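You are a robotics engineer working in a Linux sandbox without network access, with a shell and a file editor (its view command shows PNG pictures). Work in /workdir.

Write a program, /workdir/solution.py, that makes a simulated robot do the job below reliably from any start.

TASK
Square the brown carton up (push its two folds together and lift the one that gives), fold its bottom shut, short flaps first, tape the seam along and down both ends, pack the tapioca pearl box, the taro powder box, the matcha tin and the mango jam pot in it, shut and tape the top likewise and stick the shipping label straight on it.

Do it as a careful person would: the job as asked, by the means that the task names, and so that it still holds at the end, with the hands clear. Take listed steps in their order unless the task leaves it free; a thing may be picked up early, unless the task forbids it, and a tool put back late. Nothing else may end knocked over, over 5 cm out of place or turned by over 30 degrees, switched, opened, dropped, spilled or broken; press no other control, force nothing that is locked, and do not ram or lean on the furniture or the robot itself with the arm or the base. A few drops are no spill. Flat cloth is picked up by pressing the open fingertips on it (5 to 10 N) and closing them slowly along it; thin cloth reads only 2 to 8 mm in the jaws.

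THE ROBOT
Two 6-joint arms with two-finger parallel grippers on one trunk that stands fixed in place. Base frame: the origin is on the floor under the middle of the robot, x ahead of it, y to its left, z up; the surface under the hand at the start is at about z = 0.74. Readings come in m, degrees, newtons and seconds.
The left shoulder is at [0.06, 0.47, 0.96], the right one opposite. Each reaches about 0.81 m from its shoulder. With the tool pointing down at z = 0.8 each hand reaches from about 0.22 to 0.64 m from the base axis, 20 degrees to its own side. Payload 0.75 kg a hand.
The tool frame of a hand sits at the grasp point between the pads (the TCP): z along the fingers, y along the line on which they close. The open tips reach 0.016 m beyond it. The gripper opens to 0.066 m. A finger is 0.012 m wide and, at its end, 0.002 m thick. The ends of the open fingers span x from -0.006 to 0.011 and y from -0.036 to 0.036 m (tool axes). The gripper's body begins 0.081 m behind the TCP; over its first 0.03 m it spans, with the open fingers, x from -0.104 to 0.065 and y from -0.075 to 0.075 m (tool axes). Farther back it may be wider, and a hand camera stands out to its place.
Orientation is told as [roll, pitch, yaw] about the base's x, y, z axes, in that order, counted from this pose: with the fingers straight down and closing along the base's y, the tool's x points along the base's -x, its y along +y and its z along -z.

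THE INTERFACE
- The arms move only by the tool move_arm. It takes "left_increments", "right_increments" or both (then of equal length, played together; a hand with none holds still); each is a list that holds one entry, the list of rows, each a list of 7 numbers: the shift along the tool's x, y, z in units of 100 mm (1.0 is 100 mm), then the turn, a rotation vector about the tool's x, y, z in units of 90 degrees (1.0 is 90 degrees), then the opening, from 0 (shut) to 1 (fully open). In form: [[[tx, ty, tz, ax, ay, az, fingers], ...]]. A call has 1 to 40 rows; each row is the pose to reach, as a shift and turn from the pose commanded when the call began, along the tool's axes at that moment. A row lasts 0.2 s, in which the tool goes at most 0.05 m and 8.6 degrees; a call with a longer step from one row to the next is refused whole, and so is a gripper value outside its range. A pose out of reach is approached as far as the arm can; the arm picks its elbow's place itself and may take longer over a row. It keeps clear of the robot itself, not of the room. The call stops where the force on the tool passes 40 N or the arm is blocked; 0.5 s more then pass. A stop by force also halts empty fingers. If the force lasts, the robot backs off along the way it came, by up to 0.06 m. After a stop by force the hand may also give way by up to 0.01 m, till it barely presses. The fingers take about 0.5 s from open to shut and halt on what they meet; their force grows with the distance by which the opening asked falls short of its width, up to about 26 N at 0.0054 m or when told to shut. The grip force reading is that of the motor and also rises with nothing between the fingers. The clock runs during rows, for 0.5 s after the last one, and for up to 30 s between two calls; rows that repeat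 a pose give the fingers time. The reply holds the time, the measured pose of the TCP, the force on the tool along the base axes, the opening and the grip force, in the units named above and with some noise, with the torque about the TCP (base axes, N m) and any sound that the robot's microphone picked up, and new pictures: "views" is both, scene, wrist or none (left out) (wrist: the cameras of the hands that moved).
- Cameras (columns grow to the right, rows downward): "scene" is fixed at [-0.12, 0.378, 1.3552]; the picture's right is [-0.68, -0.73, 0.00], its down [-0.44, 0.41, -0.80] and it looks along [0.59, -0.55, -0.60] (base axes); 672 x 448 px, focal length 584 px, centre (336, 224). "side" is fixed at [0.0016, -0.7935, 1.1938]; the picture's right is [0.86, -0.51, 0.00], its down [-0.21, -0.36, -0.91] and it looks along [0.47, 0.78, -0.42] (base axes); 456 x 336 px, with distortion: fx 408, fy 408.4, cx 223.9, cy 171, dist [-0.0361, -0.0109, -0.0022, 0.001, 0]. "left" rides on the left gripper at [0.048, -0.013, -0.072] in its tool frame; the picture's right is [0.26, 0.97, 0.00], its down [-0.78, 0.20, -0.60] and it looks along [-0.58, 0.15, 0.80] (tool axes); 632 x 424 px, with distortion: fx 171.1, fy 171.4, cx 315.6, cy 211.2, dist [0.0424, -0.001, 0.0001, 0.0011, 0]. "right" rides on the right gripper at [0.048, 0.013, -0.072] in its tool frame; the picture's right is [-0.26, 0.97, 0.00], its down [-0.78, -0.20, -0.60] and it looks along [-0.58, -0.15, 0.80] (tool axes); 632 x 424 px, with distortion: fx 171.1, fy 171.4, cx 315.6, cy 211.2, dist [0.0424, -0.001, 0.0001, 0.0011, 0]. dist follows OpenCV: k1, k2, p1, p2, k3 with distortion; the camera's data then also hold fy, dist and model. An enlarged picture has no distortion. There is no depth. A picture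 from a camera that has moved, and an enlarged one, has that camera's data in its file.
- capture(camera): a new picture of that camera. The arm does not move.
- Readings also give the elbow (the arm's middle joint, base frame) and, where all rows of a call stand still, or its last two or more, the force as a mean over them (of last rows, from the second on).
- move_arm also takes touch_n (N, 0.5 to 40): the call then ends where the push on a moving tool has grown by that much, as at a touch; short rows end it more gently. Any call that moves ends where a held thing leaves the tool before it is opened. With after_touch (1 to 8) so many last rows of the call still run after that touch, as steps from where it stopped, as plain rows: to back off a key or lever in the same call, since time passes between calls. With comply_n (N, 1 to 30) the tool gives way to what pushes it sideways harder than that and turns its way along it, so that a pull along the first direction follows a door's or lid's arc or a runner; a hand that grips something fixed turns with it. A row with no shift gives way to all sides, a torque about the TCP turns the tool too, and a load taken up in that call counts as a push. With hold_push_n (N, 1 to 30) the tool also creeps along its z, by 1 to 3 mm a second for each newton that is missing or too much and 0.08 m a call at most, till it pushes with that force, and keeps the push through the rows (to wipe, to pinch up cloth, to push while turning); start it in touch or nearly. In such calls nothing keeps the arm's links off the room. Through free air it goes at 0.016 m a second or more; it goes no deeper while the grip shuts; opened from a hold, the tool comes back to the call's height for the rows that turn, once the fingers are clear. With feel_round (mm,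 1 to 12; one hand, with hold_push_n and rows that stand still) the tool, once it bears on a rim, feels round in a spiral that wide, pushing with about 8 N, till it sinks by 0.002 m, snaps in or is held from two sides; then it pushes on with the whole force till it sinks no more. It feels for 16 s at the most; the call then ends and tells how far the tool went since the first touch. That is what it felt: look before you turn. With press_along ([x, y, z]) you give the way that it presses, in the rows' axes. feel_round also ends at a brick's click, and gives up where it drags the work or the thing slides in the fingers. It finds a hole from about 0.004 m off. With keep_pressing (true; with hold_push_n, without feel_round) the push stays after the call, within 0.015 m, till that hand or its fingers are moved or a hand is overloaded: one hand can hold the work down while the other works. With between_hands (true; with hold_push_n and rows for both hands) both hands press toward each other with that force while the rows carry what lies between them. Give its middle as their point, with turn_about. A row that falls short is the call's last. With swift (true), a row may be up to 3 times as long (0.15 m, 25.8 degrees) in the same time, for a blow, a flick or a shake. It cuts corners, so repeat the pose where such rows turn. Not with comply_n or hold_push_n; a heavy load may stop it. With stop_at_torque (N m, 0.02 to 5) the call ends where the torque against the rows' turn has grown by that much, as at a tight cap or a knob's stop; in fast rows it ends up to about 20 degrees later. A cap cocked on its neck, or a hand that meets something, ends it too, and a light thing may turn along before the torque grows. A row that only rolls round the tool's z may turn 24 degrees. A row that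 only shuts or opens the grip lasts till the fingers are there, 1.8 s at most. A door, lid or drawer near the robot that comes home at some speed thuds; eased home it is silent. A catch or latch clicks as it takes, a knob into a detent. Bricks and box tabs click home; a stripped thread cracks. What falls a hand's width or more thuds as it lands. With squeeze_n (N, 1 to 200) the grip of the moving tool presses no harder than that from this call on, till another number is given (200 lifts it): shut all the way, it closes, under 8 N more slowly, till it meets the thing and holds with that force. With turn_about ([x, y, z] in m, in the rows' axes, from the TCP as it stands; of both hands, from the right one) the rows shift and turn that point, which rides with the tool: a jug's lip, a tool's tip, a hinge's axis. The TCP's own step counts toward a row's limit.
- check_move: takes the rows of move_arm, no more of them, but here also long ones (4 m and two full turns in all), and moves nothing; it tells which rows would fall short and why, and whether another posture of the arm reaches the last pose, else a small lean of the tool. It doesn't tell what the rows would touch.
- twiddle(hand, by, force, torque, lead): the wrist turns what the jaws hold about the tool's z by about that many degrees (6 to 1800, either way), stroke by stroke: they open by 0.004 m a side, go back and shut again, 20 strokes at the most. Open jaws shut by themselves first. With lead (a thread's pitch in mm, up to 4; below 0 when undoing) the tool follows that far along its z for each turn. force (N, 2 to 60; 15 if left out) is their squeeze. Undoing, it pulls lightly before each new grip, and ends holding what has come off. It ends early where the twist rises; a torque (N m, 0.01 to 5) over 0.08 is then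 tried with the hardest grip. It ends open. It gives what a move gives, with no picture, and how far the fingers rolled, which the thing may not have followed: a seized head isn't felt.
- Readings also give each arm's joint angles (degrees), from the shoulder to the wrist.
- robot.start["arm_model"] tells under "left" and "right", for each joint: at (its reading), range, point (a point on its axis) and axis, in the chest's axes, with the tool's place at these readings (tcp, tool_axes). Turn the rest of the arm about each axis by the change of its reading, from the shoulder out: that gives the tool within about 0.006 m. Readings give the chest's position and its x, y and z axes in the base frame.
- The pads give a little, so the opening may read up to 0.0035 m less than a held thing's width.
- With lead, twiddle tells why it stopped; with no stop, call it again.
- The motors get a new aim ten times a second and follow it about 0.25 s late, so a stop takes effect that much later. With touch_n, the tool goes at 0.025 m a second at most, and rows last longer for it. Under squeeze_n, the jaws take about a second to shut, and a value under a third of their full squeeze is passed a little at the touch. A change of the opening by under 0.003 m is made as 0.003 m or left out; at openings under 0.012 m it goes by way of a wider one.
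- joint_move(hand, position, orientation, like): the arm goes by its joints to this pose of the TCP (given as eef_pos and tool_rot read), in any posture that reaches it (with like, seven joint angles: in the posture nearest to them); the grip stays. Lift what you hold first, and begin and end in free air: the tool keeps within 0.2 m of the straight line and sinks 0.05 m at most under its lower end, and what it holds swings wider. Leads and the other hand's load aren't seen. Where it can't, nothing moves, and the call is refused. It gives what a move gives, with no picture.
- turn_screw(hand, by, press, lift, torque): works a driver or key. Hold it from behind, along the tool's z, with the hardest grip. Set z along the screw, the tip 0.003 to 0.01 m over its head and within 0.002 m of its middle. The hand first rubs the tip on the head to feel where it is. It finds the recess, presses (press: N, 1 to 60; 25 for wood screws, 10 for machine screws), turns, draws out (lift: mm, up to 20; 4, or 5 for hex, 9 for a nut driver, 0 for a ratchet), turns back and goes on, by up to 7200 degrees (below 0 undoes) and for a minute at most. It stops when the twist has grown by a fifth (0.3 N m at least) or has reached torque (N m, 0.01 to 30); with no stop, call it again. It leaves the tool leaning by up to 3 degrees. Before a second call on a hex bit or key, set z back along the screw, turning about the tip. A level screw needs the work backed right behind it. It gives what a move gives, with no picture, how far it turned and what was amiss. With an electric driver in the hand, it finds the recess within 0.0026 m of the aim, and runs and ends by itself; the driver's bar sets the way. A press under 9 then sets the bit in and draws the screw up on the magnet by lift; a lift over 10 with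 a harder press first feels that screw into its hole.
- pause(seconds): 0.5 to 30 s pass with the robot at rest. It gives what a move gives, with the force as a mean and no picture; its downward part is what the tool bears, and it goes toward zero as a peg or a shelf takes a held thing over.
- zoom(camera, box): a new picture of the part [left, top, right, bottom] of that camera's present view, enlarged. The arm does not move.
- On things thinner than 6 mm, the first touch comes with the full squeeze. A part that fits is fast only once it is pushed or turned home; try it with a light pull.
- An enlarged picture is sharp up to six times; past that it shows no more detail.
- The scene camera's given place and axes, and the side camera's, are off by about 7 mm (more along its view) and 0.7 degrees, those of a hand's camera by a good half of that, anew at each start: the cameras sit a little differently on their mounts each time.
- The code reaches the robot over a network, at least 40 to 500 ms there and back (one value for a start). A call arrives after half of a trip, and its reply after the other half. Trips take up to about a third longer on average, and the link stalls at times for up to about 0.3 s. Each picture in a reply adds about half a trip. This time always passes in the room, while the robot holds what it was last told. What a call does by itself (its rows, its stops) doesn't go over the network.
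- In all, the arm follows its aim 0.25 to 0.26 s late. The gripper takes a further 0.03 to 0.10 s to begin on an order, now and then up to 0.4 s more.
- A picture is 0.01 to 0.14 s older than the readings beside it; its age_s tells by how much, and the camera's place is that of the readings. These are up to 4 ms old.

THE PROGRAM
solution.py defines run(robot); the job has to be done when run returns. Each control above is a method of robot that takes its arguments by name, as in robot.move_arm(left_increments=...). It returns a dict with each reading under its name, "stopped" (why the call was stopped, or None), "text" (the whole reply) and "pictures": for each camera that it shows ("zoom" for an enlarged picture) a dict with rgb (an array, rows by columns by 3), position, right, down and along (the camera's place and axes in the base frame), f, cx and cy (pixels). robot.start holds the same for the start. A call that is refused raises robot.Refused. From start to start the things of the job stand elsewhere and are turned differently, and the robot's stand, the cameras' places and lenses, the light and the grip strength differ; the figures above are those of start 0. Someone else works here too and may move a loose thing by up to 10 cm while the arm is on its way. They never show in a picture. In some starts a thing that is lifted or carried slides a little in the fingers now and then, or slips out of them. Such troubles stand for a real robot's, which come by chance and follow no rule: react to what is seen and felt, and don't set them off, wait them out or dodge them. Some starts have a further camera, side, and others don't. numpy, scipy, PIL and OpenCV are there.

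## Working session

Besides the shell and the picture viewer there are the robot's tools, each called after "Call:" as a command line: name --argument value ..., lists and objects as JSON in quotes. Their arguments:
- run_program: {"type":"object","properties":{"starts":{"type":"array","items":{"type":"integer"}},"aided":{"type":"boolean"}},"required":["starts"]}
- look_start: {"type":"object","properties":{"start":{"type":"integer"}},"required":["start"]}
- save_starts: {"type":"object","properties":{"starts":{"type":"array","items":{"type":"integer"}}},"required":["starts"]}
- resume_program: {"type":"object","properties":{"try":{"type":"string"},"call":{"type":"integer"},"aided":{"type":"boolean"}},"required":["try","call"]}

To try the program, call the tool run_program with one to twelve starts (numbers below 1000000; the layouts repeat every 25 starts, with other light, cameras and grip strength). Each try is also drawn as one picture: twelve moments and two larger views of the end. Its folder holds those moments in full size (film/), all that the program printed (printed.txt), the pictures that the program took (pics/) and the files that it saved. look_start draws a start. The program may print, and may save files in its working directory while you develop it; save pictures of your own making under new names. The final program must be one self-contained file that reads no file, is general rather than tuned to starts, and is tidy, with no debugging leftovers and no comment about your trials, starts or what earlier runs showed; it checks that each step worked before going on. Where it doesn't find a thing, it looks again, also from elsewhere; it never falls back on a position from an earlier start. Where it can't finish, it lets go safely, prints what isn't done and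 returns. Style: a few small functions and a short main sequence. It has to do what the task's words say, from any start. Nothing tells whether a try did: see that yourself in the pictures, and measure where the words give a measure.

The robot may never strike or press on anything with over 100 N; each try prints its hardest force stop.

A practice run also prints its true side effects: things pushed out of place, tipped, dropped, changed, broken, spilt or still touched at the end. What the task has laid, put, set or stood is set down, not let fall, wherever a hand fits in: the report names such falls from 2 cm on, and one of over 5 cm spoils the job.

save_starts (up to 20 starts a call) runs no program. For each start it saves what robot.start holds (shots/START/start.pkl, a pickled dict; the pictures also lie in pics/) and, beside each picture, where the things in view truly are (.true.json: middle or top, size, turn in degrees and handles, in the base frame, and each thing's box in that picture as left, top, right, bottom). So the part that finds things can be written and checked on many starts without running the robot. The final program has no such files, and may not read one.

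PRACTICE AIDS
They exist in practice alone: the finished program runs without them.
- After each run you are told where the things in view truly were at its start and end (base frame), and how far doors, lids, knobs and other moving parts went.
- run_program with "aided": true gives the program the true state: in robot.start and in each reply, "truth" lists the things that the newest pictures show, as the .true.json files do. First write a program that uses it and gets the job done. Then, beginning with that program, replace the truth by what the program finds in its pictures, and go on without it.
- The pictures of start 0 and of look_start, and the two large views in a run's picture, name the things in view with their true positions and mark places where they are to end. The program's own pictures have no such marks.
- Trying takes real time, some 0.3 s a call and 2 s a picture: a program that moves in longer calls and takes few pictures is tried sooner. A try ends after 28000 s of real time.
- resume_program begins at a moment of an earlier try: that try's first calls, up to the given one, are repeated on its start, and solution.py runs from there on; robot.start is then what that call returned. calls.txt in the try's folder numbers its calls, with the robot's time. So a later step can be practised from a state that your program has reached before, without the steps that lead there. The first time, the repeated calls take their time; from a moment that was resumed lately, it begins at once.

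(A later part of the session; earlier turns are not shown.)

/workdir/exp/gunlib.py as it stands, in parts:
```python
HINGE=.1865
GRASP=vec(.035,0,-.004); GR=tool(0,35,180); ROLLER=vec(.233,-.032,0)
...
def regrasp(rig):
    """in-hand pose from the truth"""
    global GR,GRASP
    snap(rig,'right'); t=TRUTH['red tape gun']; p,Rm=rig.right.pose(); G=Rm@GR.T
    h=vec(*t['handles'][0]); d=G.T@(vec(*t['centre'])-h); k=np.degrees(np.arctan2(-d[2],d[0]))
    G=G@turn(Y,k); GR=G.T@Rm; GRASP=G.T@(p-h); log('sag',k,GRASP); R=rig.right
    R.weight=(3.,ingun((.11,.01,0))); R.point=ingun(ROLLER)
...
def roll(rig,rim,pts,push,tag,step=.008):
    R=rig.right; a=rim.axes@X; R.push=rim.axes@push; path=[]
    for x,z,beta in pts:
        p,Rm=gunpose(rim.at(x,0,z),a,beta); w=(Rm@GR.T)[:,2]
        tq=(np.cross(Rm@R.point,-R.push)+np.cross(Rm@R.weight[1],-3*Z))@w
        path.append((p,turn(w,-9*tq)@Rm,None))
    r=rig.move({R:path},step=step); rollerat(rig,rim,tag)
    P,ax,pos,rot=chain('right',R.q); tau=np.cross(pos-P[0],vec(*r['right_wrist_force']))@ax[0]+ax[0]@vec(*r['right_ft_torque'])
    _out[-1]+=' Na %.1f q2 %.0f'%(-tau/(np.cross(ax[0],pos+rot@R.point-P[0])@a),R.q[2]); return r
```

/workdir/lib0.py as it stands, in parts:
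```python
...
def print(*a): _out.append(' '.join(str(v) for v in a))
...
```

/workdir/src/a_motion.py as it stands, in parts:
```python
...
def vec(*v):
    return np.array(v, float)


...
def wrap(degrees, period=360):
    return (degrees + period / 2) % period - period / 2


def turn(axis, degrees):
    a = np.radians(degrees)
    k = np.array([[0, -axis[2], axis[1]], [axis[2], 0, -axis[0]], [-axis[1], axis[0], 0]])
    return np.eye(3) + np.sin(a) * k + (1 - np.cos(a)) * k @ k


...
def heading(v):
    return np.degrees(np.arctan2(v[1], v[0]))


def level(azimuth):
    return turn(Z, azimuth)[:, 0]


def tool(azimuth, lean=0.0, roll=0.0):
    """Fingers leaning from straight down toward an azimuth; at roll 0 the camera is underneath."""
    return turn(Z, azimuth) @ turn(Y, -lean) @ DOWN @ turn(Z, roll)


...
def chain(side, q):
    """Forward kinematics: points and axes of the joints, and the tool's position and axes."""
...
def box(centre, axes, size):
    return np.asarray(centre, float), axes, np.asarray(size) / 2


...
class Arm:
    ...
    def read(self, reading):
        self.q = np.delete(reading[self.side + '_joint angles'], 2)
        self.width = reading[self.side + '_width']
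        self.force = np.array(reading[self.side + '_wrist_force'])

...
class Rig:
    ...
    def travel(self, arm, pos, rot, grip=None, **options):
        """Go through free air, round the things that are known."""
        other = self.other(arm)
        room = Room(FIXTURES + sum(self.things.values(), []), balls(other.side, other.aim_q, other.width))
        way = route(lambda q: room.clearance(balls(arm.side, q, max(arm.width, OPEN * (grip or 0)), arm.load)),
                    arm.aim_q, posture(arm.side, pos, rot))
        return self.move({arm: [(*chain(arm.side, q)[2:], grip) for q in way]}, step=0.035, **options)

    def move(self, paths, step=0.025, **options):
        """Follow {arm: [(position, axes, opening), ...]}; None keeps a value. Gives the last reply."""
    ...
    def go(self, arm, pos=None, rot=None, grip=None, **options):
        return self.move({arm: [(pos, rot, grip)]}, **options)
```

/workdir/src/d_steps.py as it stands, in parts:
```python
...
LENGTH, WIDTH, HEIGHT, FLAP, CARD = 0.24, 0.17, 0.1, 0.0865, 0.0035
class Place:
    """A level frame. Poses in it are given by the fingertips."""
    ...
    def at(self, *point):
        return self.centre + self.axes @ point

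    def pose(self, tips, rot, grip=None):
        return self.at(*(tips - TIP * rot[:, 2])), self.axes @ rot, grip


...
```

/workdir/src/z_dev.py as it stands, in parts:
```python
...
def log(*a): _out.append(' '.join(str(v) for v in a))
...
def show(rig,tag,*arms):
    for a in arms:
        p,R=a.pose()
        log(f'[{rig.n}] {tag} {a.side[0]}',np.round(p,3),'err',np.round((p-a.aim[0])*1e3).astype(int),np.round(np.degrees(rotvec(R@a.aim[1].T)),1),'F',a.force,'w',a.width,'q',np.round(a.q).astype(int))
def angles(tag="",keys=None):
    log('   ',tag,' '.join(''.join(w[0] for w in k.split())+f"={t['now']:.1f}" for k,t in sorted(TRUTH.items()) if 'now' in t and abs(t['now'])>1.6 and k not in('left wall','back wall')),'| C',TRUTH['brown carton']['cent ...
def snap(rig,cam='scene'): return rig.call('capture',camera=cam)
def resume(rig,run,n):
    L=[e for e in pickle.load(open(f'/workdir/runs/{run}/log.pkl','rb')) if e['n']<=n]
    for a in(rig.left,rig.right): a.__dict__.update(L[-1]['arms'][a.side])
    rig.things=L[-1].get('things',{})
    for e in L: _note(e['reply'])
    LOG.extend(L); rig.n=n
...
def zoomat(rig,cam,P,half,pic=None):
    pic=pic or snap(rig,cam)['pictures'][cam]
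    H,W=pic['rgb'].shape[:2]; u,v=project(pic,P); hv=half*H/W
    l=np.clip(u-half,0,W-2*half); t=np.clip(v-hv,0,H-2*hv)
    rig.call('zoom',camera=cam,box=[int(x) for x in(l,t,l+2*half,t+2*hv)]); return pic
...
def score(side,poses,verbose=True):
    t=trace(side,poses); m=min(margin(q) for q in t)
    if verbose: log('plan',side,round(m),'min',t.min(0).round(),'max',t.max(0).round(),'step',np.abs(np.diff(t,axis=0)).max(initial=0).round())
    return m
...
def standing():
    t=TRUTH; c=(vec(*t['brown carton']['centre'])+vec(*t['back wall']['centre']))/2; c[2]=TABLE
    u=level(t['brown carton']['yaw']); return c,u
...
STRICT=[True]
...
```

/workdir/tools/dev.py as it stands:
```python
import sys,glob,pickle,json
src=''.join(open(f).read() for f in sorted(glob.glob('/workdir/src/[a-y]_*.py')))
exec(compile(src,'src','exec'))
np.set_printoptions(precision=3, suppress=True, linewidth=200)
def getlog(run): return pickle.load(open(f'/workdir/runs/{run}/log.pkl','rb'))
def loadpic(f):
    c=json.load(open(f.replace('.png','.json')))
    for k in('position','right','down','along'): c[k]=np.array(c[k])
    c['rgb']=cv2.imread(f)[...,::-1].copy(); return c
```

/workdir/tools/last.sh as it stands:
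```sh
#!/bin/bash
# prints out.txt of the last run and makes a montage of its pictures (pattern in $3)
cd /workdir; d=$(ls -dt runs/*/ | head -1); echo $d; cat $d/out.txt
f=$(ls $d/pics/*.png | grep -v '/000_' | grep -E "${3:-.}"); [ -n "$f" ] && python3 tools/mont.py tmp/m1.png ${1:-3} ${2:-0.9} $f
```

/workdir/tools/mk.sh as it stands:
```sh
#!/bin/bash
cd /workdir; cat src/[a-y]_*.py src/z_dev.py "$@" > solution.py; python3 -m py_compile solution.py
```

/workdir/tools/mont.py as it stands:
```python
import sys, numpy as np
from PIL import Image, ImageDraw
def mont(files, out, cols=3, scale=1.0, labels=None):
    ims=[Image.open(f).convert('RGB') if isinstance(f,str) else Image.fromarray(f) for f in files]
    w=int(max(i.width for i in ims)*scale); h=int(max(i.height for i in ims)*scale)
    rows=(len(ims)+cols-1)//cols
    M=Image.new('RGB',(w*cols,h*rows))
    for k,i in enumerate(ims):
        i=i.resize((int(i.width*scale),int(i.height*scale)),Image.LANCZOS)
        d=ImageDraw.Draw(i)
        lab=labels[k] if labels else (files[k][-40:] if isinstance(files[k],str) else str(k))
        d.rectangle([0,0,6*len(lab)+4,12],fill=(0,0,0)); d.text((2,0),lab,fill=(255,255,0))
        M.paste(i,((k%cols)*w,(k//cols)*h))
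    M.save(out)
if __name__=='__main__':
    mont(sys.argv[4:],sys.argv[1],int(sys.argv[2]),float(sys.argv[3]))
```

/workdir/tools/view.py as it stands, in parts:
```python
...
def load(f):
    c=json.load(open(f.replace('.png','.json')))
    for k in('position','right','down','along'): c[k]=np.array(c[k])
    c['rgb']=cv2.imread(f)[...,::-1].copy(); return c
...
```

View /workdir/tmp/m1.png

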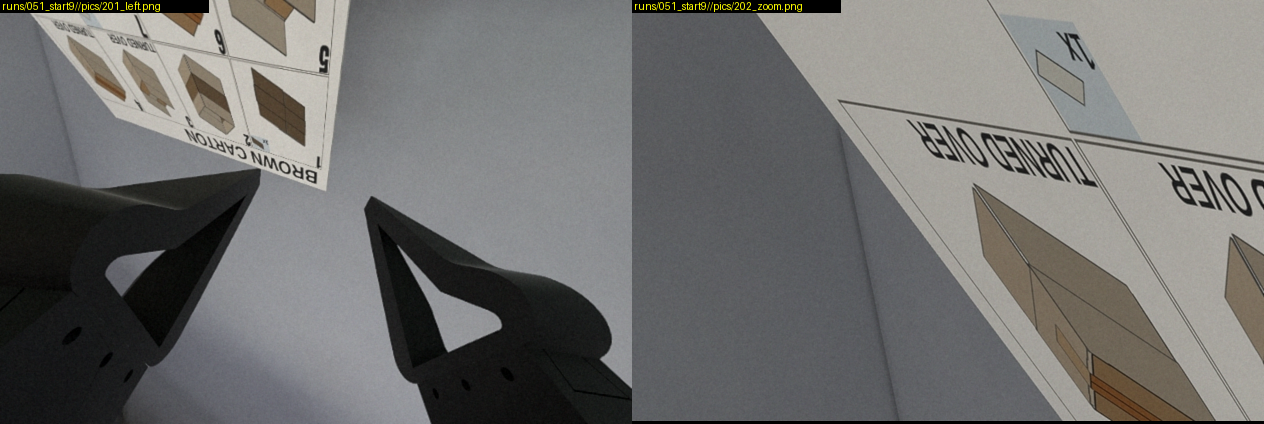

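```bash
cd /workdir && cat > tmp/v1.py <<'EOF'
exec(open('/workdir/tools/dev.py').read())
rng=np.random.default_rng(0); T=vec(.518,-.2,.895); n=level(-20); best=[]
for i in range(60000):
    q=rng.uniform([30,40,22,-170,5,-170],[70,68,50,170,124,170]); _,_,p,R=chain('left',q)
    e=p+R@vec(.048,-.013,-.072); d=R.T@(T-e); z=d@vec(-.58,.15,.8)
    if z<.05 or p[2]<.9 or p[0]>.68: continue
    u,v=171*(d@vec(.26,.97,0))/z+316,171*(d@vec(-.78,.2,-.6))/z+211
    if 30<u<600 and 20<v<150: best.append(((e-T)@n/np.linalg.norm(e-T),q.round(),p,e,u,v))
best.sort(key=lambda b:-b[0])
for b in best[:4]: print(b)
EOF
python3 tmp/v1.py
```

```text
(np.float64(0.11495717678582325), array([  32.,   63.,   25.,   88.,   32., -141.]), array([ 0.653, -0.022,  1.058]), array([0.649, 0.056, 1.018]), np.float64(45.62506493248662), np.float64(145.95460131215953))
(np.float64(0.07119577750620519), array([  35.,   68.,   32.,  117.,   36., -152.]), array([ 0.622, -0.058,  0.991]), array([0.612, 0.009, 0.935]), np.float64(64.24349444707141), np.float64(83.55286971210887))
(np.float64(0.06119334218252618), array([ 36.,  67.,  26.,  39.,  39., 115.]), array([ 0.624, -0.029,  0.901]), array([0.606, 0.001, 0.981]), np.float64(547.4299024719239), np.float64(66.57867844052984))
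(np.float64(0.05994868005454643), array([  32.,   58.,   25.,   69.,   34., -115.]), array([ 0.646, -0.015,  1.079]), array([0.635, 0.065, 1.045]), np.float64(49.0888320776412), np.float64(93.44391313387887))
```

```bash
cd /workdir && cat > exp/e20.py <<'EOF'
def main(rig):
    resume(rig,'050_start9',152); L,R=rig.left,rig.right; STRICT[0]=False
    c,u=standing(); rim=Place(c+(HINGE+CARD)*Z,wrap(heading(u),180)); a=rim.axes@X
    L.push=0*Z; rig.go(L); rig.go(L,L.aim[0]+.04*Z,step=.005); rig.go(L,L.aim[0]+.15*rim.axes@Y)
    R.push=0*Z; rig.go(R,R.aim[0]+.02*Z)
    h=lambda x,y:rim.pose(vec(x,y,-.1),tool(-90,80),0)
    rig.move({L:[h(-.1,.14),h(-.1,.14)]}); rig.go(R,R.aim[0]+.05*Z-.05*a)
    p=[h(-.1,.14),h(-.1,.05),h(-.06,.0),h(-.02,-.02)]; score('left',p); rig.move({L:p},step=.012); angles()
    rig.go(L,L.aim[0]+.15*Y); zoomat(rig,'side',rim.at(.05,0,-.03),110); log(snap(rig,'side')['pictures']['side']['position'],snap(rig)['pictures']['scene']['position'])
EOF
tools/mk.sh exp/gunlib.py exp/e20.py
```

```text
(no output)
```

Call:
resume_program --try "050_start9" --call 152 --aided true

```text
start 9: the program ran to its end; ended at 379 s after 12 calls; force stops 0; side effects: parcel gun is still touched; picture: runs/052_start9/film.png
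truly, at the start (base frame, m): brown carton middle [0.39, -0.105, 0.742], turned -90.0 degrees; tapioca pearl box middle [0.25, 0.088, 0.76], turned -162.0 degrees; brown carton inside top [0.345, -0.105, 0.828], turned -90.0 degrees; taro powder box middle [0.399, 0.269, 0.758], turned 6.0 degrees; matcha tin middle [0.445, 0.09, 0.76], turned -90.0 degrees; mango jam pot middle [0.379, 0.181, 0.76], turned -120.0 degrees; shipping label middle [0.555, 0.14, 0.815], turned -90.0 degrees; brown carton left bottom flap middle [0.3, -0.07, 0.749], turned to 0.0 degrees (shut 90.0, open 0.0); brown carton front bottom flap middle [0.296, -0.105, 0.742], turned to 0.0 degrees (shut 90.0, open 0.0); brown carton left wall middle [0.39, -0.07, 0.749], turned to 2.0 degrees (shut 90.0, open 0.0); label feeder middle [0.581, 0.14, 0.777], turned -90.0 degrees; brown carton back bottom flap middle [0.296, -0.275, 0.752], turned to 0.0 degrees (shut 90.0, open 0.0); brown carton left top flap middle [0.48, -0.07, 0.749], turned to 0.0 degrees (shut 90.0, open 0.0); brown carton back wall middle [0.39, -0.275, 0.752], turned to 178.0 degrees (shut 90.0, open 0.0); brown carton front top flap middle [0.484, -0.105, 0.742], turned to 0.0 degrees (shut 90.0, open 0.0); brown carton right bottom flap middle [0.3, -0.31, 0.745], turned to -0.0 degrees (shut 90.0, open 0.0)
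truly, at the end (base frame, m): brown carton middle [0.447, -0.166, 0.876], turned -180.0 degrees; tapioca pearl box middle [0.25, 0.088, 0.76], turned -162.0 degrees; brown carton inside top [0.447, -0.253, 0.921], turned -180.0 degrees; taro powder box middle [0.399, 0.269, 0.758], turned 6.0 degrees; matcha tin middle [0.445, 0.09, 0.76], turned -90.0 degrees; mango jam pot middle [0.379, 0.181, 0.76], turned -120.0 degrees; shipping label middle [0.555, 0.14, 0.815], turned -90.0 degrees; red tape gun middle [0.363, -0.156, 1.156], turned -21.0 degrees; brown carton front top flap middle [0.447, -0.165, 0.783], turned to -1.0 degrees (shut 90.0, open 0.0); brown carton front bottom flap middle [0.447, -0.209, 0.927], turned to 90.2 degrees (shut 90.0, open 0.0); label feeder middle [0.581, 0.14, 0.777], turned -90.0 degrees; brown carton right wall middle [0.324, -0.253, 0.876], turned to 89.3 degrees (shut 90.0, open 0.0); brown carton right top flap middle [0.324, -0.253, 0.787], turned to 0.0 degrees (shut 90.0, open 0.0); brown carton right bottom flap middle [0.367, -0.253, 0.923], turned to 90.0 degrees (shut 90.0, open 0.0); brown carton left bottom flap middle [0.525, -0.252, 0.923], turned to 90.0 degrees (shut 90.0, open 0.0); brown carton back bottom flap middle [0.445, -0.296, 0.927], turned to 90.2 degrees (shut 90.0, open 0.0)
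truly, parts that move: brown carton left bottom flap turns from 90 (shut) to 0 (open) degrees: 0 at the start, 0 to 92.1 on the way, 90 at the end; brown carton front bottom flap turns from 90 (shut) to 0 (open) degrees: 0 at the start, 0 to 90.4 on the way, 90.2 at the end; brown carton left wall turns from 90 (shut) to 0 (open) degrees: 2 at the start, 2 to 89.3 on the way, 89.3 at the end; brown carton back bottom flap turns from 90 (shut) to 0 (open) degrees: 0 at the start, 0 to 90.4 on the way, 90.2 at the end; brown carton left top flap turns from 90 (shut) to 0 (open) degrees: 0 at the start, 0 to 0 on the way, 0 at the end; brown carton back wall turns from 90 (shut) to 0 (open) degrees: 178 at the start, 90.7 to 178 on the way, 90.7 at the end; brown carton front top flap turns from 90 (shut) to 0 (open) degrees: 0 at the start, -4.4 to 0 on the way, -1 at the end; brown carton right bottom flap turns from 90 (shut) to 0 (open) degrees: -0 at the start, -0 to 92.9 on the way, 90 at the end
```

```bash
cd /workdir && tools/last.sh 2 1.0 'zoom|scene'
```

```text
runs/052_start9/
plan left -7 min [  36.   50.   32.   90.   60. -142.] max [  49.   77.   92.  102.   73. -107.] step 16.0
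[159] TEXT left hand out of reach, approached as far as the arm can: row 18 (row 18: joint 2 at its end (1 is at the shoulder); short by 0.005 m and 0.0 degrees)
[159] TEXT heard: snap
     bbf=90.3 btf=4.8 fbf=90.3 lbf=90.0 rbf=90.0 rw=89.3 | C [0.447, -0.166, 0.876] 180.0 90
[0.1742 0.8079 1.1373] [ 0.1888 -0.7399  1.4747]
```

View /workdir/tmp/m1.png

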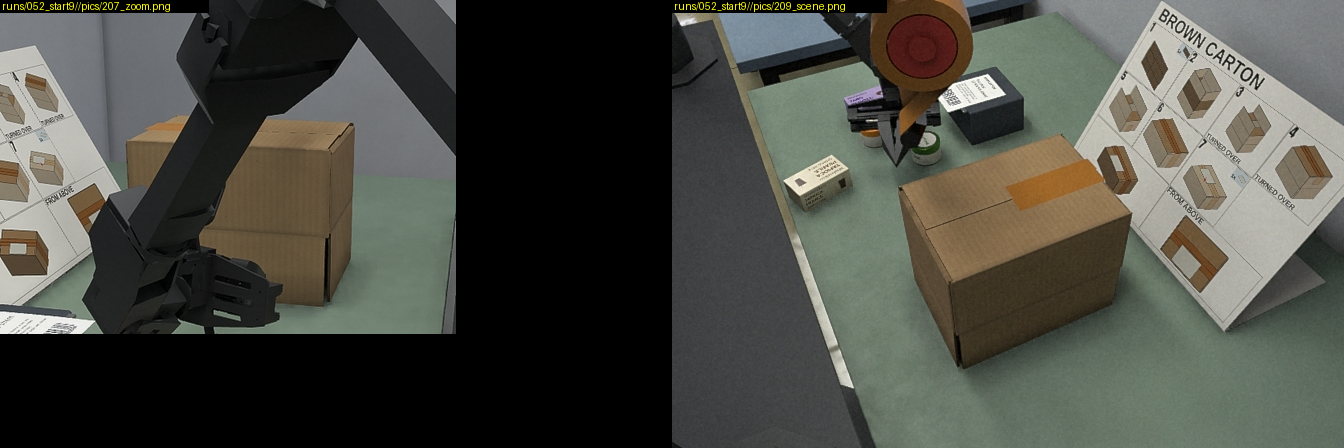

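```bash
cd /workdir && cat > exp/e20.py <<'EOF'
def main(rig):
    resume(rig,'052_start9',164); L,R=rig.left,rig.right
    G=turn(Z,10); p=vec(.325,-.549,.769)+G@GRASP; Rm=G@GR
    c,u=standing(); rig.things['carton']=[box(c+.095*Z,turn(Z,heading(u)),(.247,.177,.19))]
    rig.travel(R,p+.11*Z,Rm); rig.go(R,p+.04*Z,step=.012); R.weight=(0,X); rig.go(R,p,step=.008); show(rig,'down',R); snap(rig,'right'); log(TRUTH['red tape gun'])
    rig.go(R,grip=.8); rig.go(R,p+.1*Z); R.load=[]; snap(rig,'right'); log(TRUTH['red tape gun'])
    rng=np.random.default_rng(0); T=c+vec(.124,0,.155); best=[]
    for i in range(30000):
        q=rng.uniform([-10,20,22,-170,5,-170],[40,68,70,170,124,170]); _,_,p,Rm=chain('right',q)
        e=p+Rm@vec(.048,.013,-.072); d=Rm.T@(T-e); z=d@vec(-.58,-.15,.8)
        if z<.05 or p[2]<1. or p[0]>.68 or e[0]>.7: continue
        u,v=171*(d@vec(-.26,.97,0))/z+316,171*(d@vec(-.78,-.2,-.6))/z+211
        if 30<u<600 and 20<v<150: best.append(((e-T)[0]/np.linalg.norm(e-T),p,Rm))
    s,p,Rm=max(best,key=lambda b:b[0]); log(s,p); rig.things.pop('board'); rig.travel(R,p,Rm); zoomat(rig,'right',T,70)
EOF
tools/mk.sh exp/gunlib.py exp/e20.py
```

```text
(no output)
```

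Call:
resume_program --try "052_start9" --call 164 --aided true

```text
start 9: the program ran to its end; ended at 414 s after 11 calls; force stops 0; side effects: none; picture: runs/053_start9/film.png
truly, at the start (base frame, m): brown carton middle [0.39, -0.105, 0.742], turned -90.0 degrees; tapioca pearl box middle [0.25, 0.088, 0.76], turned -162.0 degrees; brown carton inside top [0.345, -0.105, 0.828], turned -90.0 degrees; taro powder box middle [0.399, 0.269, 0.758], turned 6.0 degrees; matcha tin middle [0.445, 0.09, 0.76], turned -90.0 degrees; mango jam pot middle [0.379, 0.181, 0.76], turned -120.0 degrees; shipping label middle [0.555, 0.14, 0.815], turned -90.0 degrees; brown carton left bottom flap middle [0.3, -0.07, 0.749], turned to 0.0 degrees (shut 90.0, open 0.0); brown carton front bottom flap middle [0.296, -0.105, 0.742], turned to 0.0 degrees (shut 90.0, open 0.0); brown carton left wall middle [0.39, -0.07, 0.749], turned to 2.0 degrees (shut 90.0, open 0.0); label feeder middle [0.581, 0.14, 0.777], turned -90.0 degrees; brown carton back bottom flap middle [0.296, -0.275, 0.752], turned to 0.0 degrees (shut 90.0, open 0.0); brown carton left top flap middle [0.48, -0.07, 0.749], turned to 0.0 degrees (shut 90.0, open 0.0); brown carton back wall middle [0.39, -0.275, 0.752], turned to 178.0 degrees (shut 90.0, open 0.0); brown carton front top flap middle [0.484, -0.105, 0.742], turned to 0.0 degrees (shut 90.0, open 0.0); brown carton right bottom flap middle [0.3, -0.31, 0.745], turned to -0.0 degrees (shut 90.0, open 0.0)
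truly, at the end (base frame, m): brown carton middle [0.447, -0.166, 0.876], turned -180.0 degrees; tapioca pearl box middle [0.25, 0.088, 0.76], turned -162.0 degrees; taro powder box middle [0.399, 0.269, 0.758], turned 6.0 degrees; matcha tin middle [0.445, 0.09, 0.76], turned -90.0 degrees; mango jam pot middle [0.379, 0.181, 0.76], turned -120.0 degrees; shipping label middle [0.555, 0.14, 0.815], turned -90.0 degrees; brown carton left bottom flap middle [0.525, -0.252, 0.923], turned to 90.0 degrees (shut 90.0, open 0.0); brown carton left wall middle [0.568, -0.253, 0.876], turned to 89.3 degrees (shut 90.0, open 0.0); brown carton front top flap middle [0.447, -0.165, 0.783], turned to -1.0 degrees (shut 90.0, open 0.0); brown carton back bottom flap middle [0.445, -0.296, 0.927], turned to 90.2 degrees (shut 90.0, open 0.0); brown carton front bottom flap middle [0.447, -0.209, 0.927], turned to 90.2 degrees (shut 90.0, open 0.0); label feeder middle [0.581, 0.14, 0.777], turned -90.0 degrees; leaflet middle [0.769, -0.24, 0.873], turned -90.0 degrees; brown carton right wall middle [0.324, -0.253, 0.876], turned to 89.3 degrees (shut 90.0, open 0.0); brown carton right top flap middle [0.324, -0.253, 0.787], turned to 0.0 degrees (shut 90.0, open 0.0); brown carton right bottom flap middle [0.367, -0.253, 0.923], turned to 90.0 degrees (shut 90.0, open 0.0)
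truly, parts that move: brown carton left bottom flap turns from 90 (shut) to 0 (open) degrees: 0 at the start, 0 to 92.1 on the way, 90 at the end; brown carton front bottom flap turns from 90 (shut) to 0 (open) degrees: 0 at the start, 0 to 90.4 on the way, 90.2 at the end; brown carton left wall turns from 90 (shut) to 0 (open) degrees: 2 at the start, 2 to 89.3 on the way, 89.3 at the end; brown carton back bottom flap turns from 90 (shut) to 0 (open) degrees: 0 at the start, 0 to 90.4 on the way, 90.2 at the end; brown carton left top flap turns from 90 (shut) to 0 (open) degrees: 0 at the start, 0 to 0 on the way, 0 at the end; brown carton back wall turns from 90 (shut) to 0 (open) degrees: 178 at the start, 90.7 to 178 on the way, 90.7 at the end; brown carton front top flap turns from 90 (shut) to 0 (open) degrees: 0 at the start, -4.4 to 0 on the way, -1 at the end; brown carton right bottom flap turns from 90 (shut) to 0 (open) degrees: -0 at the start, -0 to 92.9 on the way, 90 at the end
```

```bash
cd /workdir && tools/last.sh 2 1.0 'zoom|right'
```

```text
runs/053_start9/
[167] down r [ 0.355 -0.543  0.764] err [-5  0 -1] [-0.4  0.5  0.5] F [-2.9  0.2  0.1] w 0.0218 q [-26  19 151 130  27  14]
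{'name': 'red tape gun', 'centre': [0.419, -0.515, 0.772], 'size': [0.307, 0.125, 0.058], 'yaw': 11.0, 'tilt': 2, 'foot_top_z': [0.737, 0.806], 'handles': [[0.33, -0.55, 0.774]]}
{'name': 'red tape gun', 'centre': [0.418, -0.518, 0.769], 'size': [0.307, 0.125, 0.058], 'yaw': 10.0, 'tilt': 0, 'foot_top_z': [0.74, 0.798], 'handles': [[0.329, -0.551, 0.769]]}
0.4182489850095822 [ 0.6434 -0.255   1.0494]
```

View /workdir/tmp/m1.png

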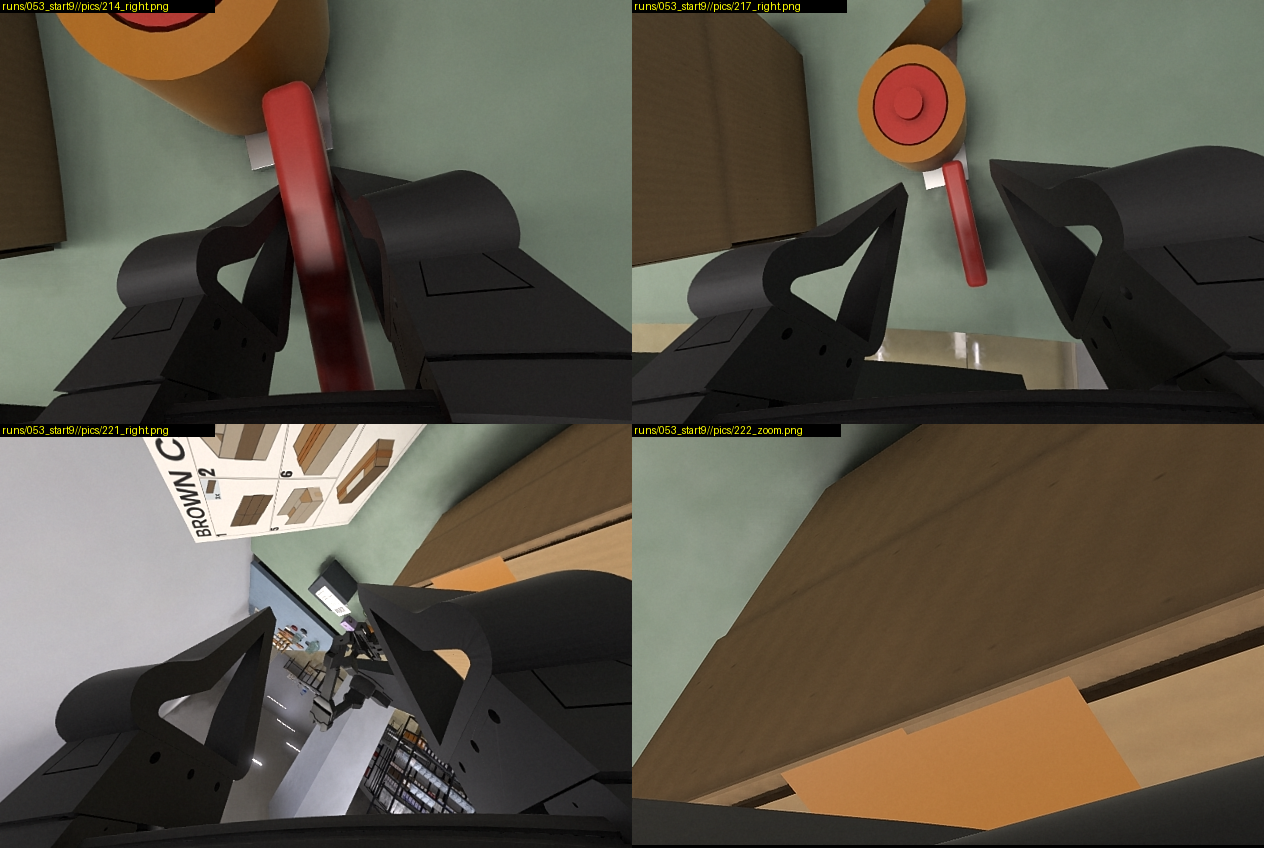

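```bash
cd /workdir && cat >> exp/gunlib.py <<'EOF'
def truebeta(rim):
    t=TRUTH['red tape gun']; d=rim.axes.T@(vec(*t['centre'])-vec(*t['handles'][0])); return np.degrees(np.arctan2(-d[2],d[0]))+10.6
EOF
sed -i 's/R.q\[2\]); return r/R.q[2])+" beta %.0f yaw %s"%(truebeta(rim),TRUTH["red tape gun"]["yaw"]); return r/' exp/gunlib.py
cat > exp/e21.py <<'EOF'
def main(rig):
    resume(rig,'049_start9',163); L,R=rig.left,rig.right
    c,u=standing(); rim=Place(c+(HINGE+CARD)*Z,wrap(heading(u),180)); a=rim.axes@X
    regrasp(rig); E=.1235+.012
    go=lambda *k,**o:roll(rig,rim,*k,**o)
    L.push=-22*Z-4*a; rig.go(L)
    for B in(35,25,15):
        go([(-E,-.015,B)],9*X,f'b{B}'); go([(-E,-.05,B)],9*X,f'b{B}')
    for f in(1,2,3,4,6):
        go([(-E,-.012,3)],f*X,f'f{f}'); go([(-E,-.05,3)],f*X,f'f{f}')
    go([(-E-.02,-.02,20),(-E-.02,.02,20),(-.11,.02,20)],0*X,'up')
    for B in(20,10,0):
        go([(-.11,.012,B)],-5*Z,f't{B}'); go([(-.075,.012,B)],-5*Z,f't{B}')
EOF
tools/mk.sh exp/gunlib.py exp/e21.py
```

```text
(no output)
```

Call:
resume_program --try "049_start9" --call 163 --aided true

```text
start 9: the program ran to its end; ended at 443 s after 48 calls; force stops 0; side effects: parcel front bottom is still touched; parcel gun is still touched; picture: runs/054_start9/film.png
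truly, at the start (base frame, m): brown carton middle [0.39, -0.105, 0.742], turned -90.0 degrees; tapioca pearl box middle [0.25, 0.088, 0.76], turned -162.0 degrees; brown carton inside top [0.345, -0.105, 0.828], turned -90.0 degrees; taro powder box middle [0.399, 0.269, 0.758], turned 6.0 degrees; matcha tin middle [0.445, 0.09, 0.76], turned -90.0 degrees; mango jam pot middle [0.379, 0.181, 0.76], turned -120.0 degrees; shipping label middle [0.555, 0.14, 0.815], turned -90.0 degrees; brown carton left bottom flap middle [0.3, -0.07, 0.749], turned to 0.0 degrees (shut 90.0, open 0.0); brown carton front bottom flap middle [0.296, -0.105, 0.742], turned to 0.0 degrees (shut 90.0, open 0.0); brown carton left wall middle [0.39, -0.07, 0.749], turned to 2.0 degrees (shut 90.0, open 0.0); label feeder middle [0.581, 0.14, 0.777], turned -90.0 degrees; brown carton back bottom flap middle [0.296, -0.275, 0.752], turned to 0.0 degrees (shut 90.0, open 0.0); brown carton left top flap middle [0.48, -0.07, 0.749], turned to 0.0 degrees (shut 90.0, open 0.0); brown carton back wall middle [0.39, -0.275, 0.752], turned to 178.0 degrees (shut 90.0, open 0.0); brown carton front top flap middle [0.484, -0.105, 0.742], turned to 0.0 degrees (shut 90.0, open 0.0); brown carton right bottom flap middle [0.3, -0.31, 0.745], turned to -0.0 degrees (shut 90.0, open 0.0)
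truly, at the end (base frame, m): brown carton middle [0.442, -0.074, 0.876], turned 163.0 degrees; tapioca pearl box middle [0.25, 0.088, 0.76], turned -162.0 degrees; brown carton inside top [0.416, -0.157, 0.921], turned 163.0 degrees; taro powder box middle [0.399, 0.269, 0.758], turned 6.0 degrees; matcha tin middle [0.445, 0.09, 0.76], turned -90.0 degrees; mango jam pot middle [0.379, 0.181, 0.76], turned -120.0 degrees; shipping label middle [0.555, 0.14, 0.815], turned -90.0 degrees; brown carton front bottom flap middle [0.429, -0.115, 0.927], turned to 90.3 degrees (shut 90.0, open 0.0); brown carton right bottom flap middle [0.34, -0.133, 0.923], turned to 90.2 degrees (shut 90.0, open 0.0); red tape gun middle [0.181, -0.086, 0.954], turned -19.0 degrees; brown carton back bottom flap middle [0.401, -0.198, 0.927], turned to 89.8 degrees (shut 90.0, open 0.0); brown carton left bottom flap middle [0.49, -0.179, 0.923], turned to 90.1 degrees (shut 90.0, open 0.0); brown carton right wall middle [0.299, -0.12, 0.876], turned to 89.1 degrees (shut 90.0, open 0.0); brown carton back wall middle [0.388, -0.239, 0.876], turned to 90.9 degrees (shut 90.0, open 0.0); brown carton front top flap middle [0.442, -0.074, 0.783], turned to 0.3 degrees (shut 90.0, open 0.0); brown carton left wall middle [0.531, -0.193, 0.876], turned to 89.1 degrees (shut 90.0, open 0.0)
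truly, parts that move: brown carton left bottom flap turns from 90 (shut) to 0 (open) degrees: 0 at the start, 0 to 90.5 on the way, 90.1 at the end; brown carton front bottom flap turns from 90 (shut) to 0 (open) degrees: 0 at the start, 0 to 90.3 on the way, 90.3 at the end; brown carton left wall turns from 90 (shut) to 0 (open) degrees: 2 at the start, 2 to 89.1 on the way, 89.1 at the end; brown carton back bottom flap turns from 90 (shut) to 0 (open) degrees: 0 at the start, 0 to 90.3 on the way, 89.8 at the end; brown carton left top flap turns from 90 (shut) to 0 (open) degrees: 0 at the start, 0 to 0 on the way, 0 at the end; brown carton back wall turns from 90 (shut) to 0 (open) degrees: 178 at the start, 90.9 to 178 on the way, 90.9 at the end; brown carton front top flap turns from 90 (shut) to 0 (open) degrees: 0 at the start, -0.3 to 0.3 on the way, 0.3 at the end; brown carton right bottom flap turns from 90 (shut) to 0 (open) degrees: -0 at the start, -0 to 90.5 on the way, 90.2 at the end
```

```bash
cd /workdir && cat $(ls -dt runs/*/ | head -1)/out.txt
```

```text
sag 15.014078524386663 [ 0.034  -0.0028 -0.0082]
[166] TEXT heard: rip, rip
   b35 roller [-134.  -33.  -20.] slip [ 3.  6. -1.] -7 -13 F [-8.4  3.5 -2.1] w 0.0272 Na 9.3 q2 112 beta 35 yaw -25.0
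[168] TEXT heard: rip
   b35 roller [-134.  -32.  -52.] slip [ 3.  6. -1.] -7 -14 F [-9.4  2.4 -2.4] w 0.0274 Na 9.4 q2 115 beta 35 yaw -25.0
[170] TEXT heard: rip
   b25 roller [-135.  -32.  -30.] slip [ 3.  7. -0.] -7 -14 F [-4.3 -2.7 -3.5] w 0.0274 Na 3.9 q2 112 beta 29 yaw -26.0
[172] TEXT heard: rip
   b25 roller [-133.  -34.  -59.] slip [ 3.  6. -1.] -7 -14 F [-7.2  2.2 -1.9] w 0.0274 Na 7.1 q2 114 beta 27 yaw -25.0
[174] TEXT heard: rip
   b15 roller [-133.  -33.  -36.] slip [ 3.  7. -1.] -7 -14 F [-3.6 -1.7 -4.3] w 0.0274 Na 3.5 q2 111 beta 21 yaw -26.0
[176] TEXT heard: rip
   b15 roller [-133.  -35.  -67.] slip [ 3.  6. -1.] -7 -14 F [-6.5  2.6 -1.5] w 0.0274 Na 6.7 q2 112 beta 20 yaw -26.0
   f1 roller [-143.  -30.  -50.] slip [ 4.  6. -1.] -7 -13 F [ 1.5 -4.  -1.6] w 0.0264 Na -1.8 q2 110 beta 14 yaw -24.0
   f1 roller [-143.  -29.  -85.] slip [ 3.  6. -1.] -7 -13 F [ 1.8 -3.5 -2. ] w 0.0264 Na -2.3 q2 110 beta 13 yaw -24.0
   f2 roller [-141.  -29.  -47.] slip [ 4.  7. -0.] -7 -13 F [-2.3  3.5 -7. ] w 0.0264 Na 2.6 q2 110 beta 13 yaw -24.0
   f2 roller [-141.  -29.  -84.] slip [ 4.  6. -2.] -7 -13 F [ 2.  -3.8 -1.9] w 0.0264 Na -2.4 q2 110 beta 13 yaw -24.0
   f3 roller [-138.  -30.  -45.] slip [ 4.  6. -1.] -7 -13 F [-1.2  3.8 -7.4] w 0.0264 Na 1.6 q2 110 beta 12 yaw -25.0
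   f3 roller [-137.  -28.  -81.] slip [ 3.  6. -1.] -7 -13 F [ 1.  -3.1 -2.1] w 0.0264 Na -1.2 q2 110 beta 12 yaw -25.0
   f4 roller [-134.  -31.  -43.] slip [ 4.  6. -1.] -7 -12 F [-1.9  3.8 -7.7] w 0.0264 Na 2.5 q2 110 beta 12 yaw -25.0
   f4 roller [-135.  -29.  -78.] slip [ 4.  6. -1.] -7 -12 F [ 1.1 -3.2 -2. ] w 0.0264 Na -1.5 q2 110 beta 11 yaw -25.0
   f6 roller [-132.  -33.  -44.] slip [ 4.  7. -1.] -7 -13 F [-2.9  4.2 -8.2] w 0.0262 Na 3.5 q2 110 beta 12 yaw -26.0
   f6 roller [-132.  -31.  -78.] slip [ 4.  7. -2.] -7 -13 F [-0.6 -3.1 -2.4] w 0.0262 Na 0.2 q2 110 beta 11 yaw -26.0
   up roller [-132.  -28.  -15.] slip [ 3.  7. -0.] -7 -12 F [-3.2  4.8 -5.8] w 0.0262 Na 3.7 q2 112 beta 31 yaw -24.0
   t20 roller [-160.  -26.  -57.] slip [3. 6. 1.] -6 -12 F [-1.5  5.  -5.3] w 0.0258 Na 2.2 q2 113 beta 42 yaw -25.0
   t20 roller [-131.  -22.  -59.] slip [3. 6. 0.] -6 -12 F [-3.6  5.  -5.1] w 0.0257 Na 4.4 q2 117 beta 42 yaw -23.0
   t10 roller [-148.  -21.  -66.] slip [3. 5. 0.] -6 -12 F [ 0.8 -3.1 -3.1] w 0.0257 Na -1.1 q2 114 beta 32 yaw -23.0
   t10 roller [-131.  -19.  -72.] slip [3. 5. 1.] -6 -12 F [-6.7  6.1 -4.6] w 0.0257 Na 7.3 q2 118 beta 34 yaw -22.0
   t0 roller [-137.  -22.  -72.] slip [ 3.  5. -1.] -7 -11 F [ 1.4 -3.3 -3.3] w 0.0257 Na -1.8 q2 114 beta 23 yaw -23.0
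   t0 roller [-130.  -12.  -81.] slip [ 3.  6. -0.] -7 -12 F [-9.9  6.2 -7.4] w 0.0258 Na 10.1 q2 119 beta 26 yaw -19.0
```

```bash
cd /workdir && python3 - <<'EOF'
import pickle
for run,a,b in(('050',131,153),('045',131,141)):
  L=pickle.load(open(f'/workdir/runs/{run}_start9/log.pkl','rb'))
  for e in L:
    if a<=e['n']<b and e['name']=='capture':
        for t in e['reply'].get('truth',[]):
            if 'gun' in t['name']: print(e['n'],t)
EOF
ls runs/050_start9/pics | head -20; python3 tools/mont.py tmp/m1.png 2 1.0 $(ls runs/050_start9/pics/*right.png | grep -v 000_ | sed -n '2p;5p;6p;9p')
```

```text
131 {'name': 'red tape gun', 'centre': [0.622, -0.22, 1.007], 'size': [0.307, 0.125, 0.058], 'yaw': 89.0, 'tilt': 106, 'foot_top_z': [0.846, 1.168], 'handles': [[0.605, -0.241, 1.098]]}
132 {'name': 'red tape gun', 'centre': [0.622, -0.219, 1.007], 'size': [0.307, 0.125, 0.058], 'yaw': 89.0, 'tilt': 106, 'foot_top_z': [0.846, 1.168], 'handles': [[0.605, -0.241, 1.098]]}
134 {'name': 'red tape gun', 'centre': [0.587, -0.227, 1.002], 'size': [0.307, 0.125, 0.058], 'yaw': -53.0, 'tilt': 89, 'foot_top_z': [0.846, 1.158], 'handles': [[0.569, -0.219, 1.095]]}
136 {'name': 'red tape gun', 'centre': [0.573, -0.221, 1.008], 'size': [0.307, 0.125, 0.058], 'yaw': -43.0, 'tilt': 89, 'foot_top_z': [0.852, 1.164], 'handles': [[0.554, -0.212, 1.101]]}
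138 {'name': 'red tape gun', 'centre': [0.573, -0.223, 1.015], 'size': [0.307, 0.125, 0.058], 'yaw': -57.0, 'tilt': 89, 'foot_top_z': [0.859, 1.171], 'handles': [[0.555, -0.215, 1.108]]}
140 {'name': 'red tape gun', 'centre': [0.571, -0.219, 1.016], 'size': [0.307, 0.125, 0.058], 'yaw': -80.0, 'tilt': 84, 'foot_top_z': [0.859, 1.173], 'handles': [[0.552, -0.208, 1.109]]}
142 {'name': 'red tape gun', 'centre': [0.569, -0.221, 1.039], 'size': [0.307, 0.125, 0.058], 'yaw': -87.0, 'tilt': 82, 'foot_top_z': [0.883, 1.195], 'handles': [[0.551, -0.208, 1.131]]}
144 {'name': 'red tape gun', 'centre': [0.57, -0.22, 1.067], 'size': [0.307, 0.125, 0.058], 'yaw': -90.0, 'tilt': 82, 'foot_top_z': [0.911, 1.224], 'handles': [[0.553, -0.208, 1.16]]}
146 {'name': 'red tape gun', 'centre': [0.547, -0.21, 1.08], 'size': [0.307, 0.125, 0.058], 'yaw': 132.0, 'tilt': 91, 'foot_top_z': [0.924, 1.236], 'handles': [[0.533, -0.207, 1.174]]}
148 {'name': 'red tape gun', 'centre': [0.544, -0.209, 1.081], 'size': [0.307, 0.125, 0.058], 'yaw': 116.0, 'tilt': 91, 'foot_top_z': [0.925, 1.236], 'handles': [[0.529, -0.206, 1.174]]}
150 {'name': 'red tape gun', 'centre': [0.489, -0.195, 1.087], 'size': [0.307, 0.125, 0.058], 'yaw': -12.0, 'tilt': 91, 'foot_top_z': [0.926, 1.249], 'handles': [[0.459, -0.187, 1.177]]}
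152 {'name': 'red tape gun', 'centre': [0.408, -0.17, 1.09], 'size': [0.307, 0.125, 0.058], 'yaw': -19.0, 'tilt': 90, 'foot_top_z': [0.925, 1.255], 'handles': [[0.366, -0.155, 1.174]]}
131 {'name': 'red tape gun', 'centre': [0.622, -0.22, 1.007], 'size': [0.307, 0.125, 0.058], 'yaw': 89.0, 'tilt': 106, 'foot_top_z': [0.846, 1.168], 'handles': [[0.605, -0.241, 1.098]]}
132 {'name': 'red tape gun', 'centre': [0.622, -0.219, 1.007], 'size': [0.307, 0.125, 0.058], 'yaw': 89.0, 'tilt': 106, 'foot_top_z': [0.846, 1.168], 'handles': [[0.605, -0.241, 1.098]]}
134 {'name': 'red tape gun', 'centre': [0.602, -0.231, 1.009], 'size': [0.307, 0.125, 0.058], 'yaw': 171.0, 'tilt': 89, 'foot_top_z': [0.851, 1.166], 'handles': [[0.591, -0.226, 1.103]]}
136 {'name': 'red tape gun', 'centre': [0.588, -0.225, 1.003], 'size': [0.307, 0.125, 0.058], 'yaw': 174.0, 'tilt': 89, 'foot_top_z': [0.845, 1.161], 'handles': [[0.579, -0.22, 1.098]]}
138 {'name': 'red tape gun', 'centre': [0.585, -0.226, 1.061], 'size': [0.307, 0.125, 0.058], 'yaw': 171.0, 'tilt': 89, 'foot_top_z': [0.904, 1.218], 'handles': [[0.574, -0.221, 1.155]]}
140 {'name': 'red tape gun', 'centre': [0.558, -0.213, 1.082], 'size': [0.307, 0.125, 0.058], 'yaw': -47.0, 'tilt': 90, 'foot_top_z': [0.928, 1.236], 'handles': [[0.542, -0.207, 1.175]]}
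172_right.json
172_right.png
173_right.json
173_right.png
175_right.json
175_right.png
177_right.json
177_right.png
179_right.json
179_right.png
181_right.json
181_right.png
183_right.json
183_right.png
185_right.json
185_right.png
188_right.json
188_right.png
190_right.json
190_right.png
```

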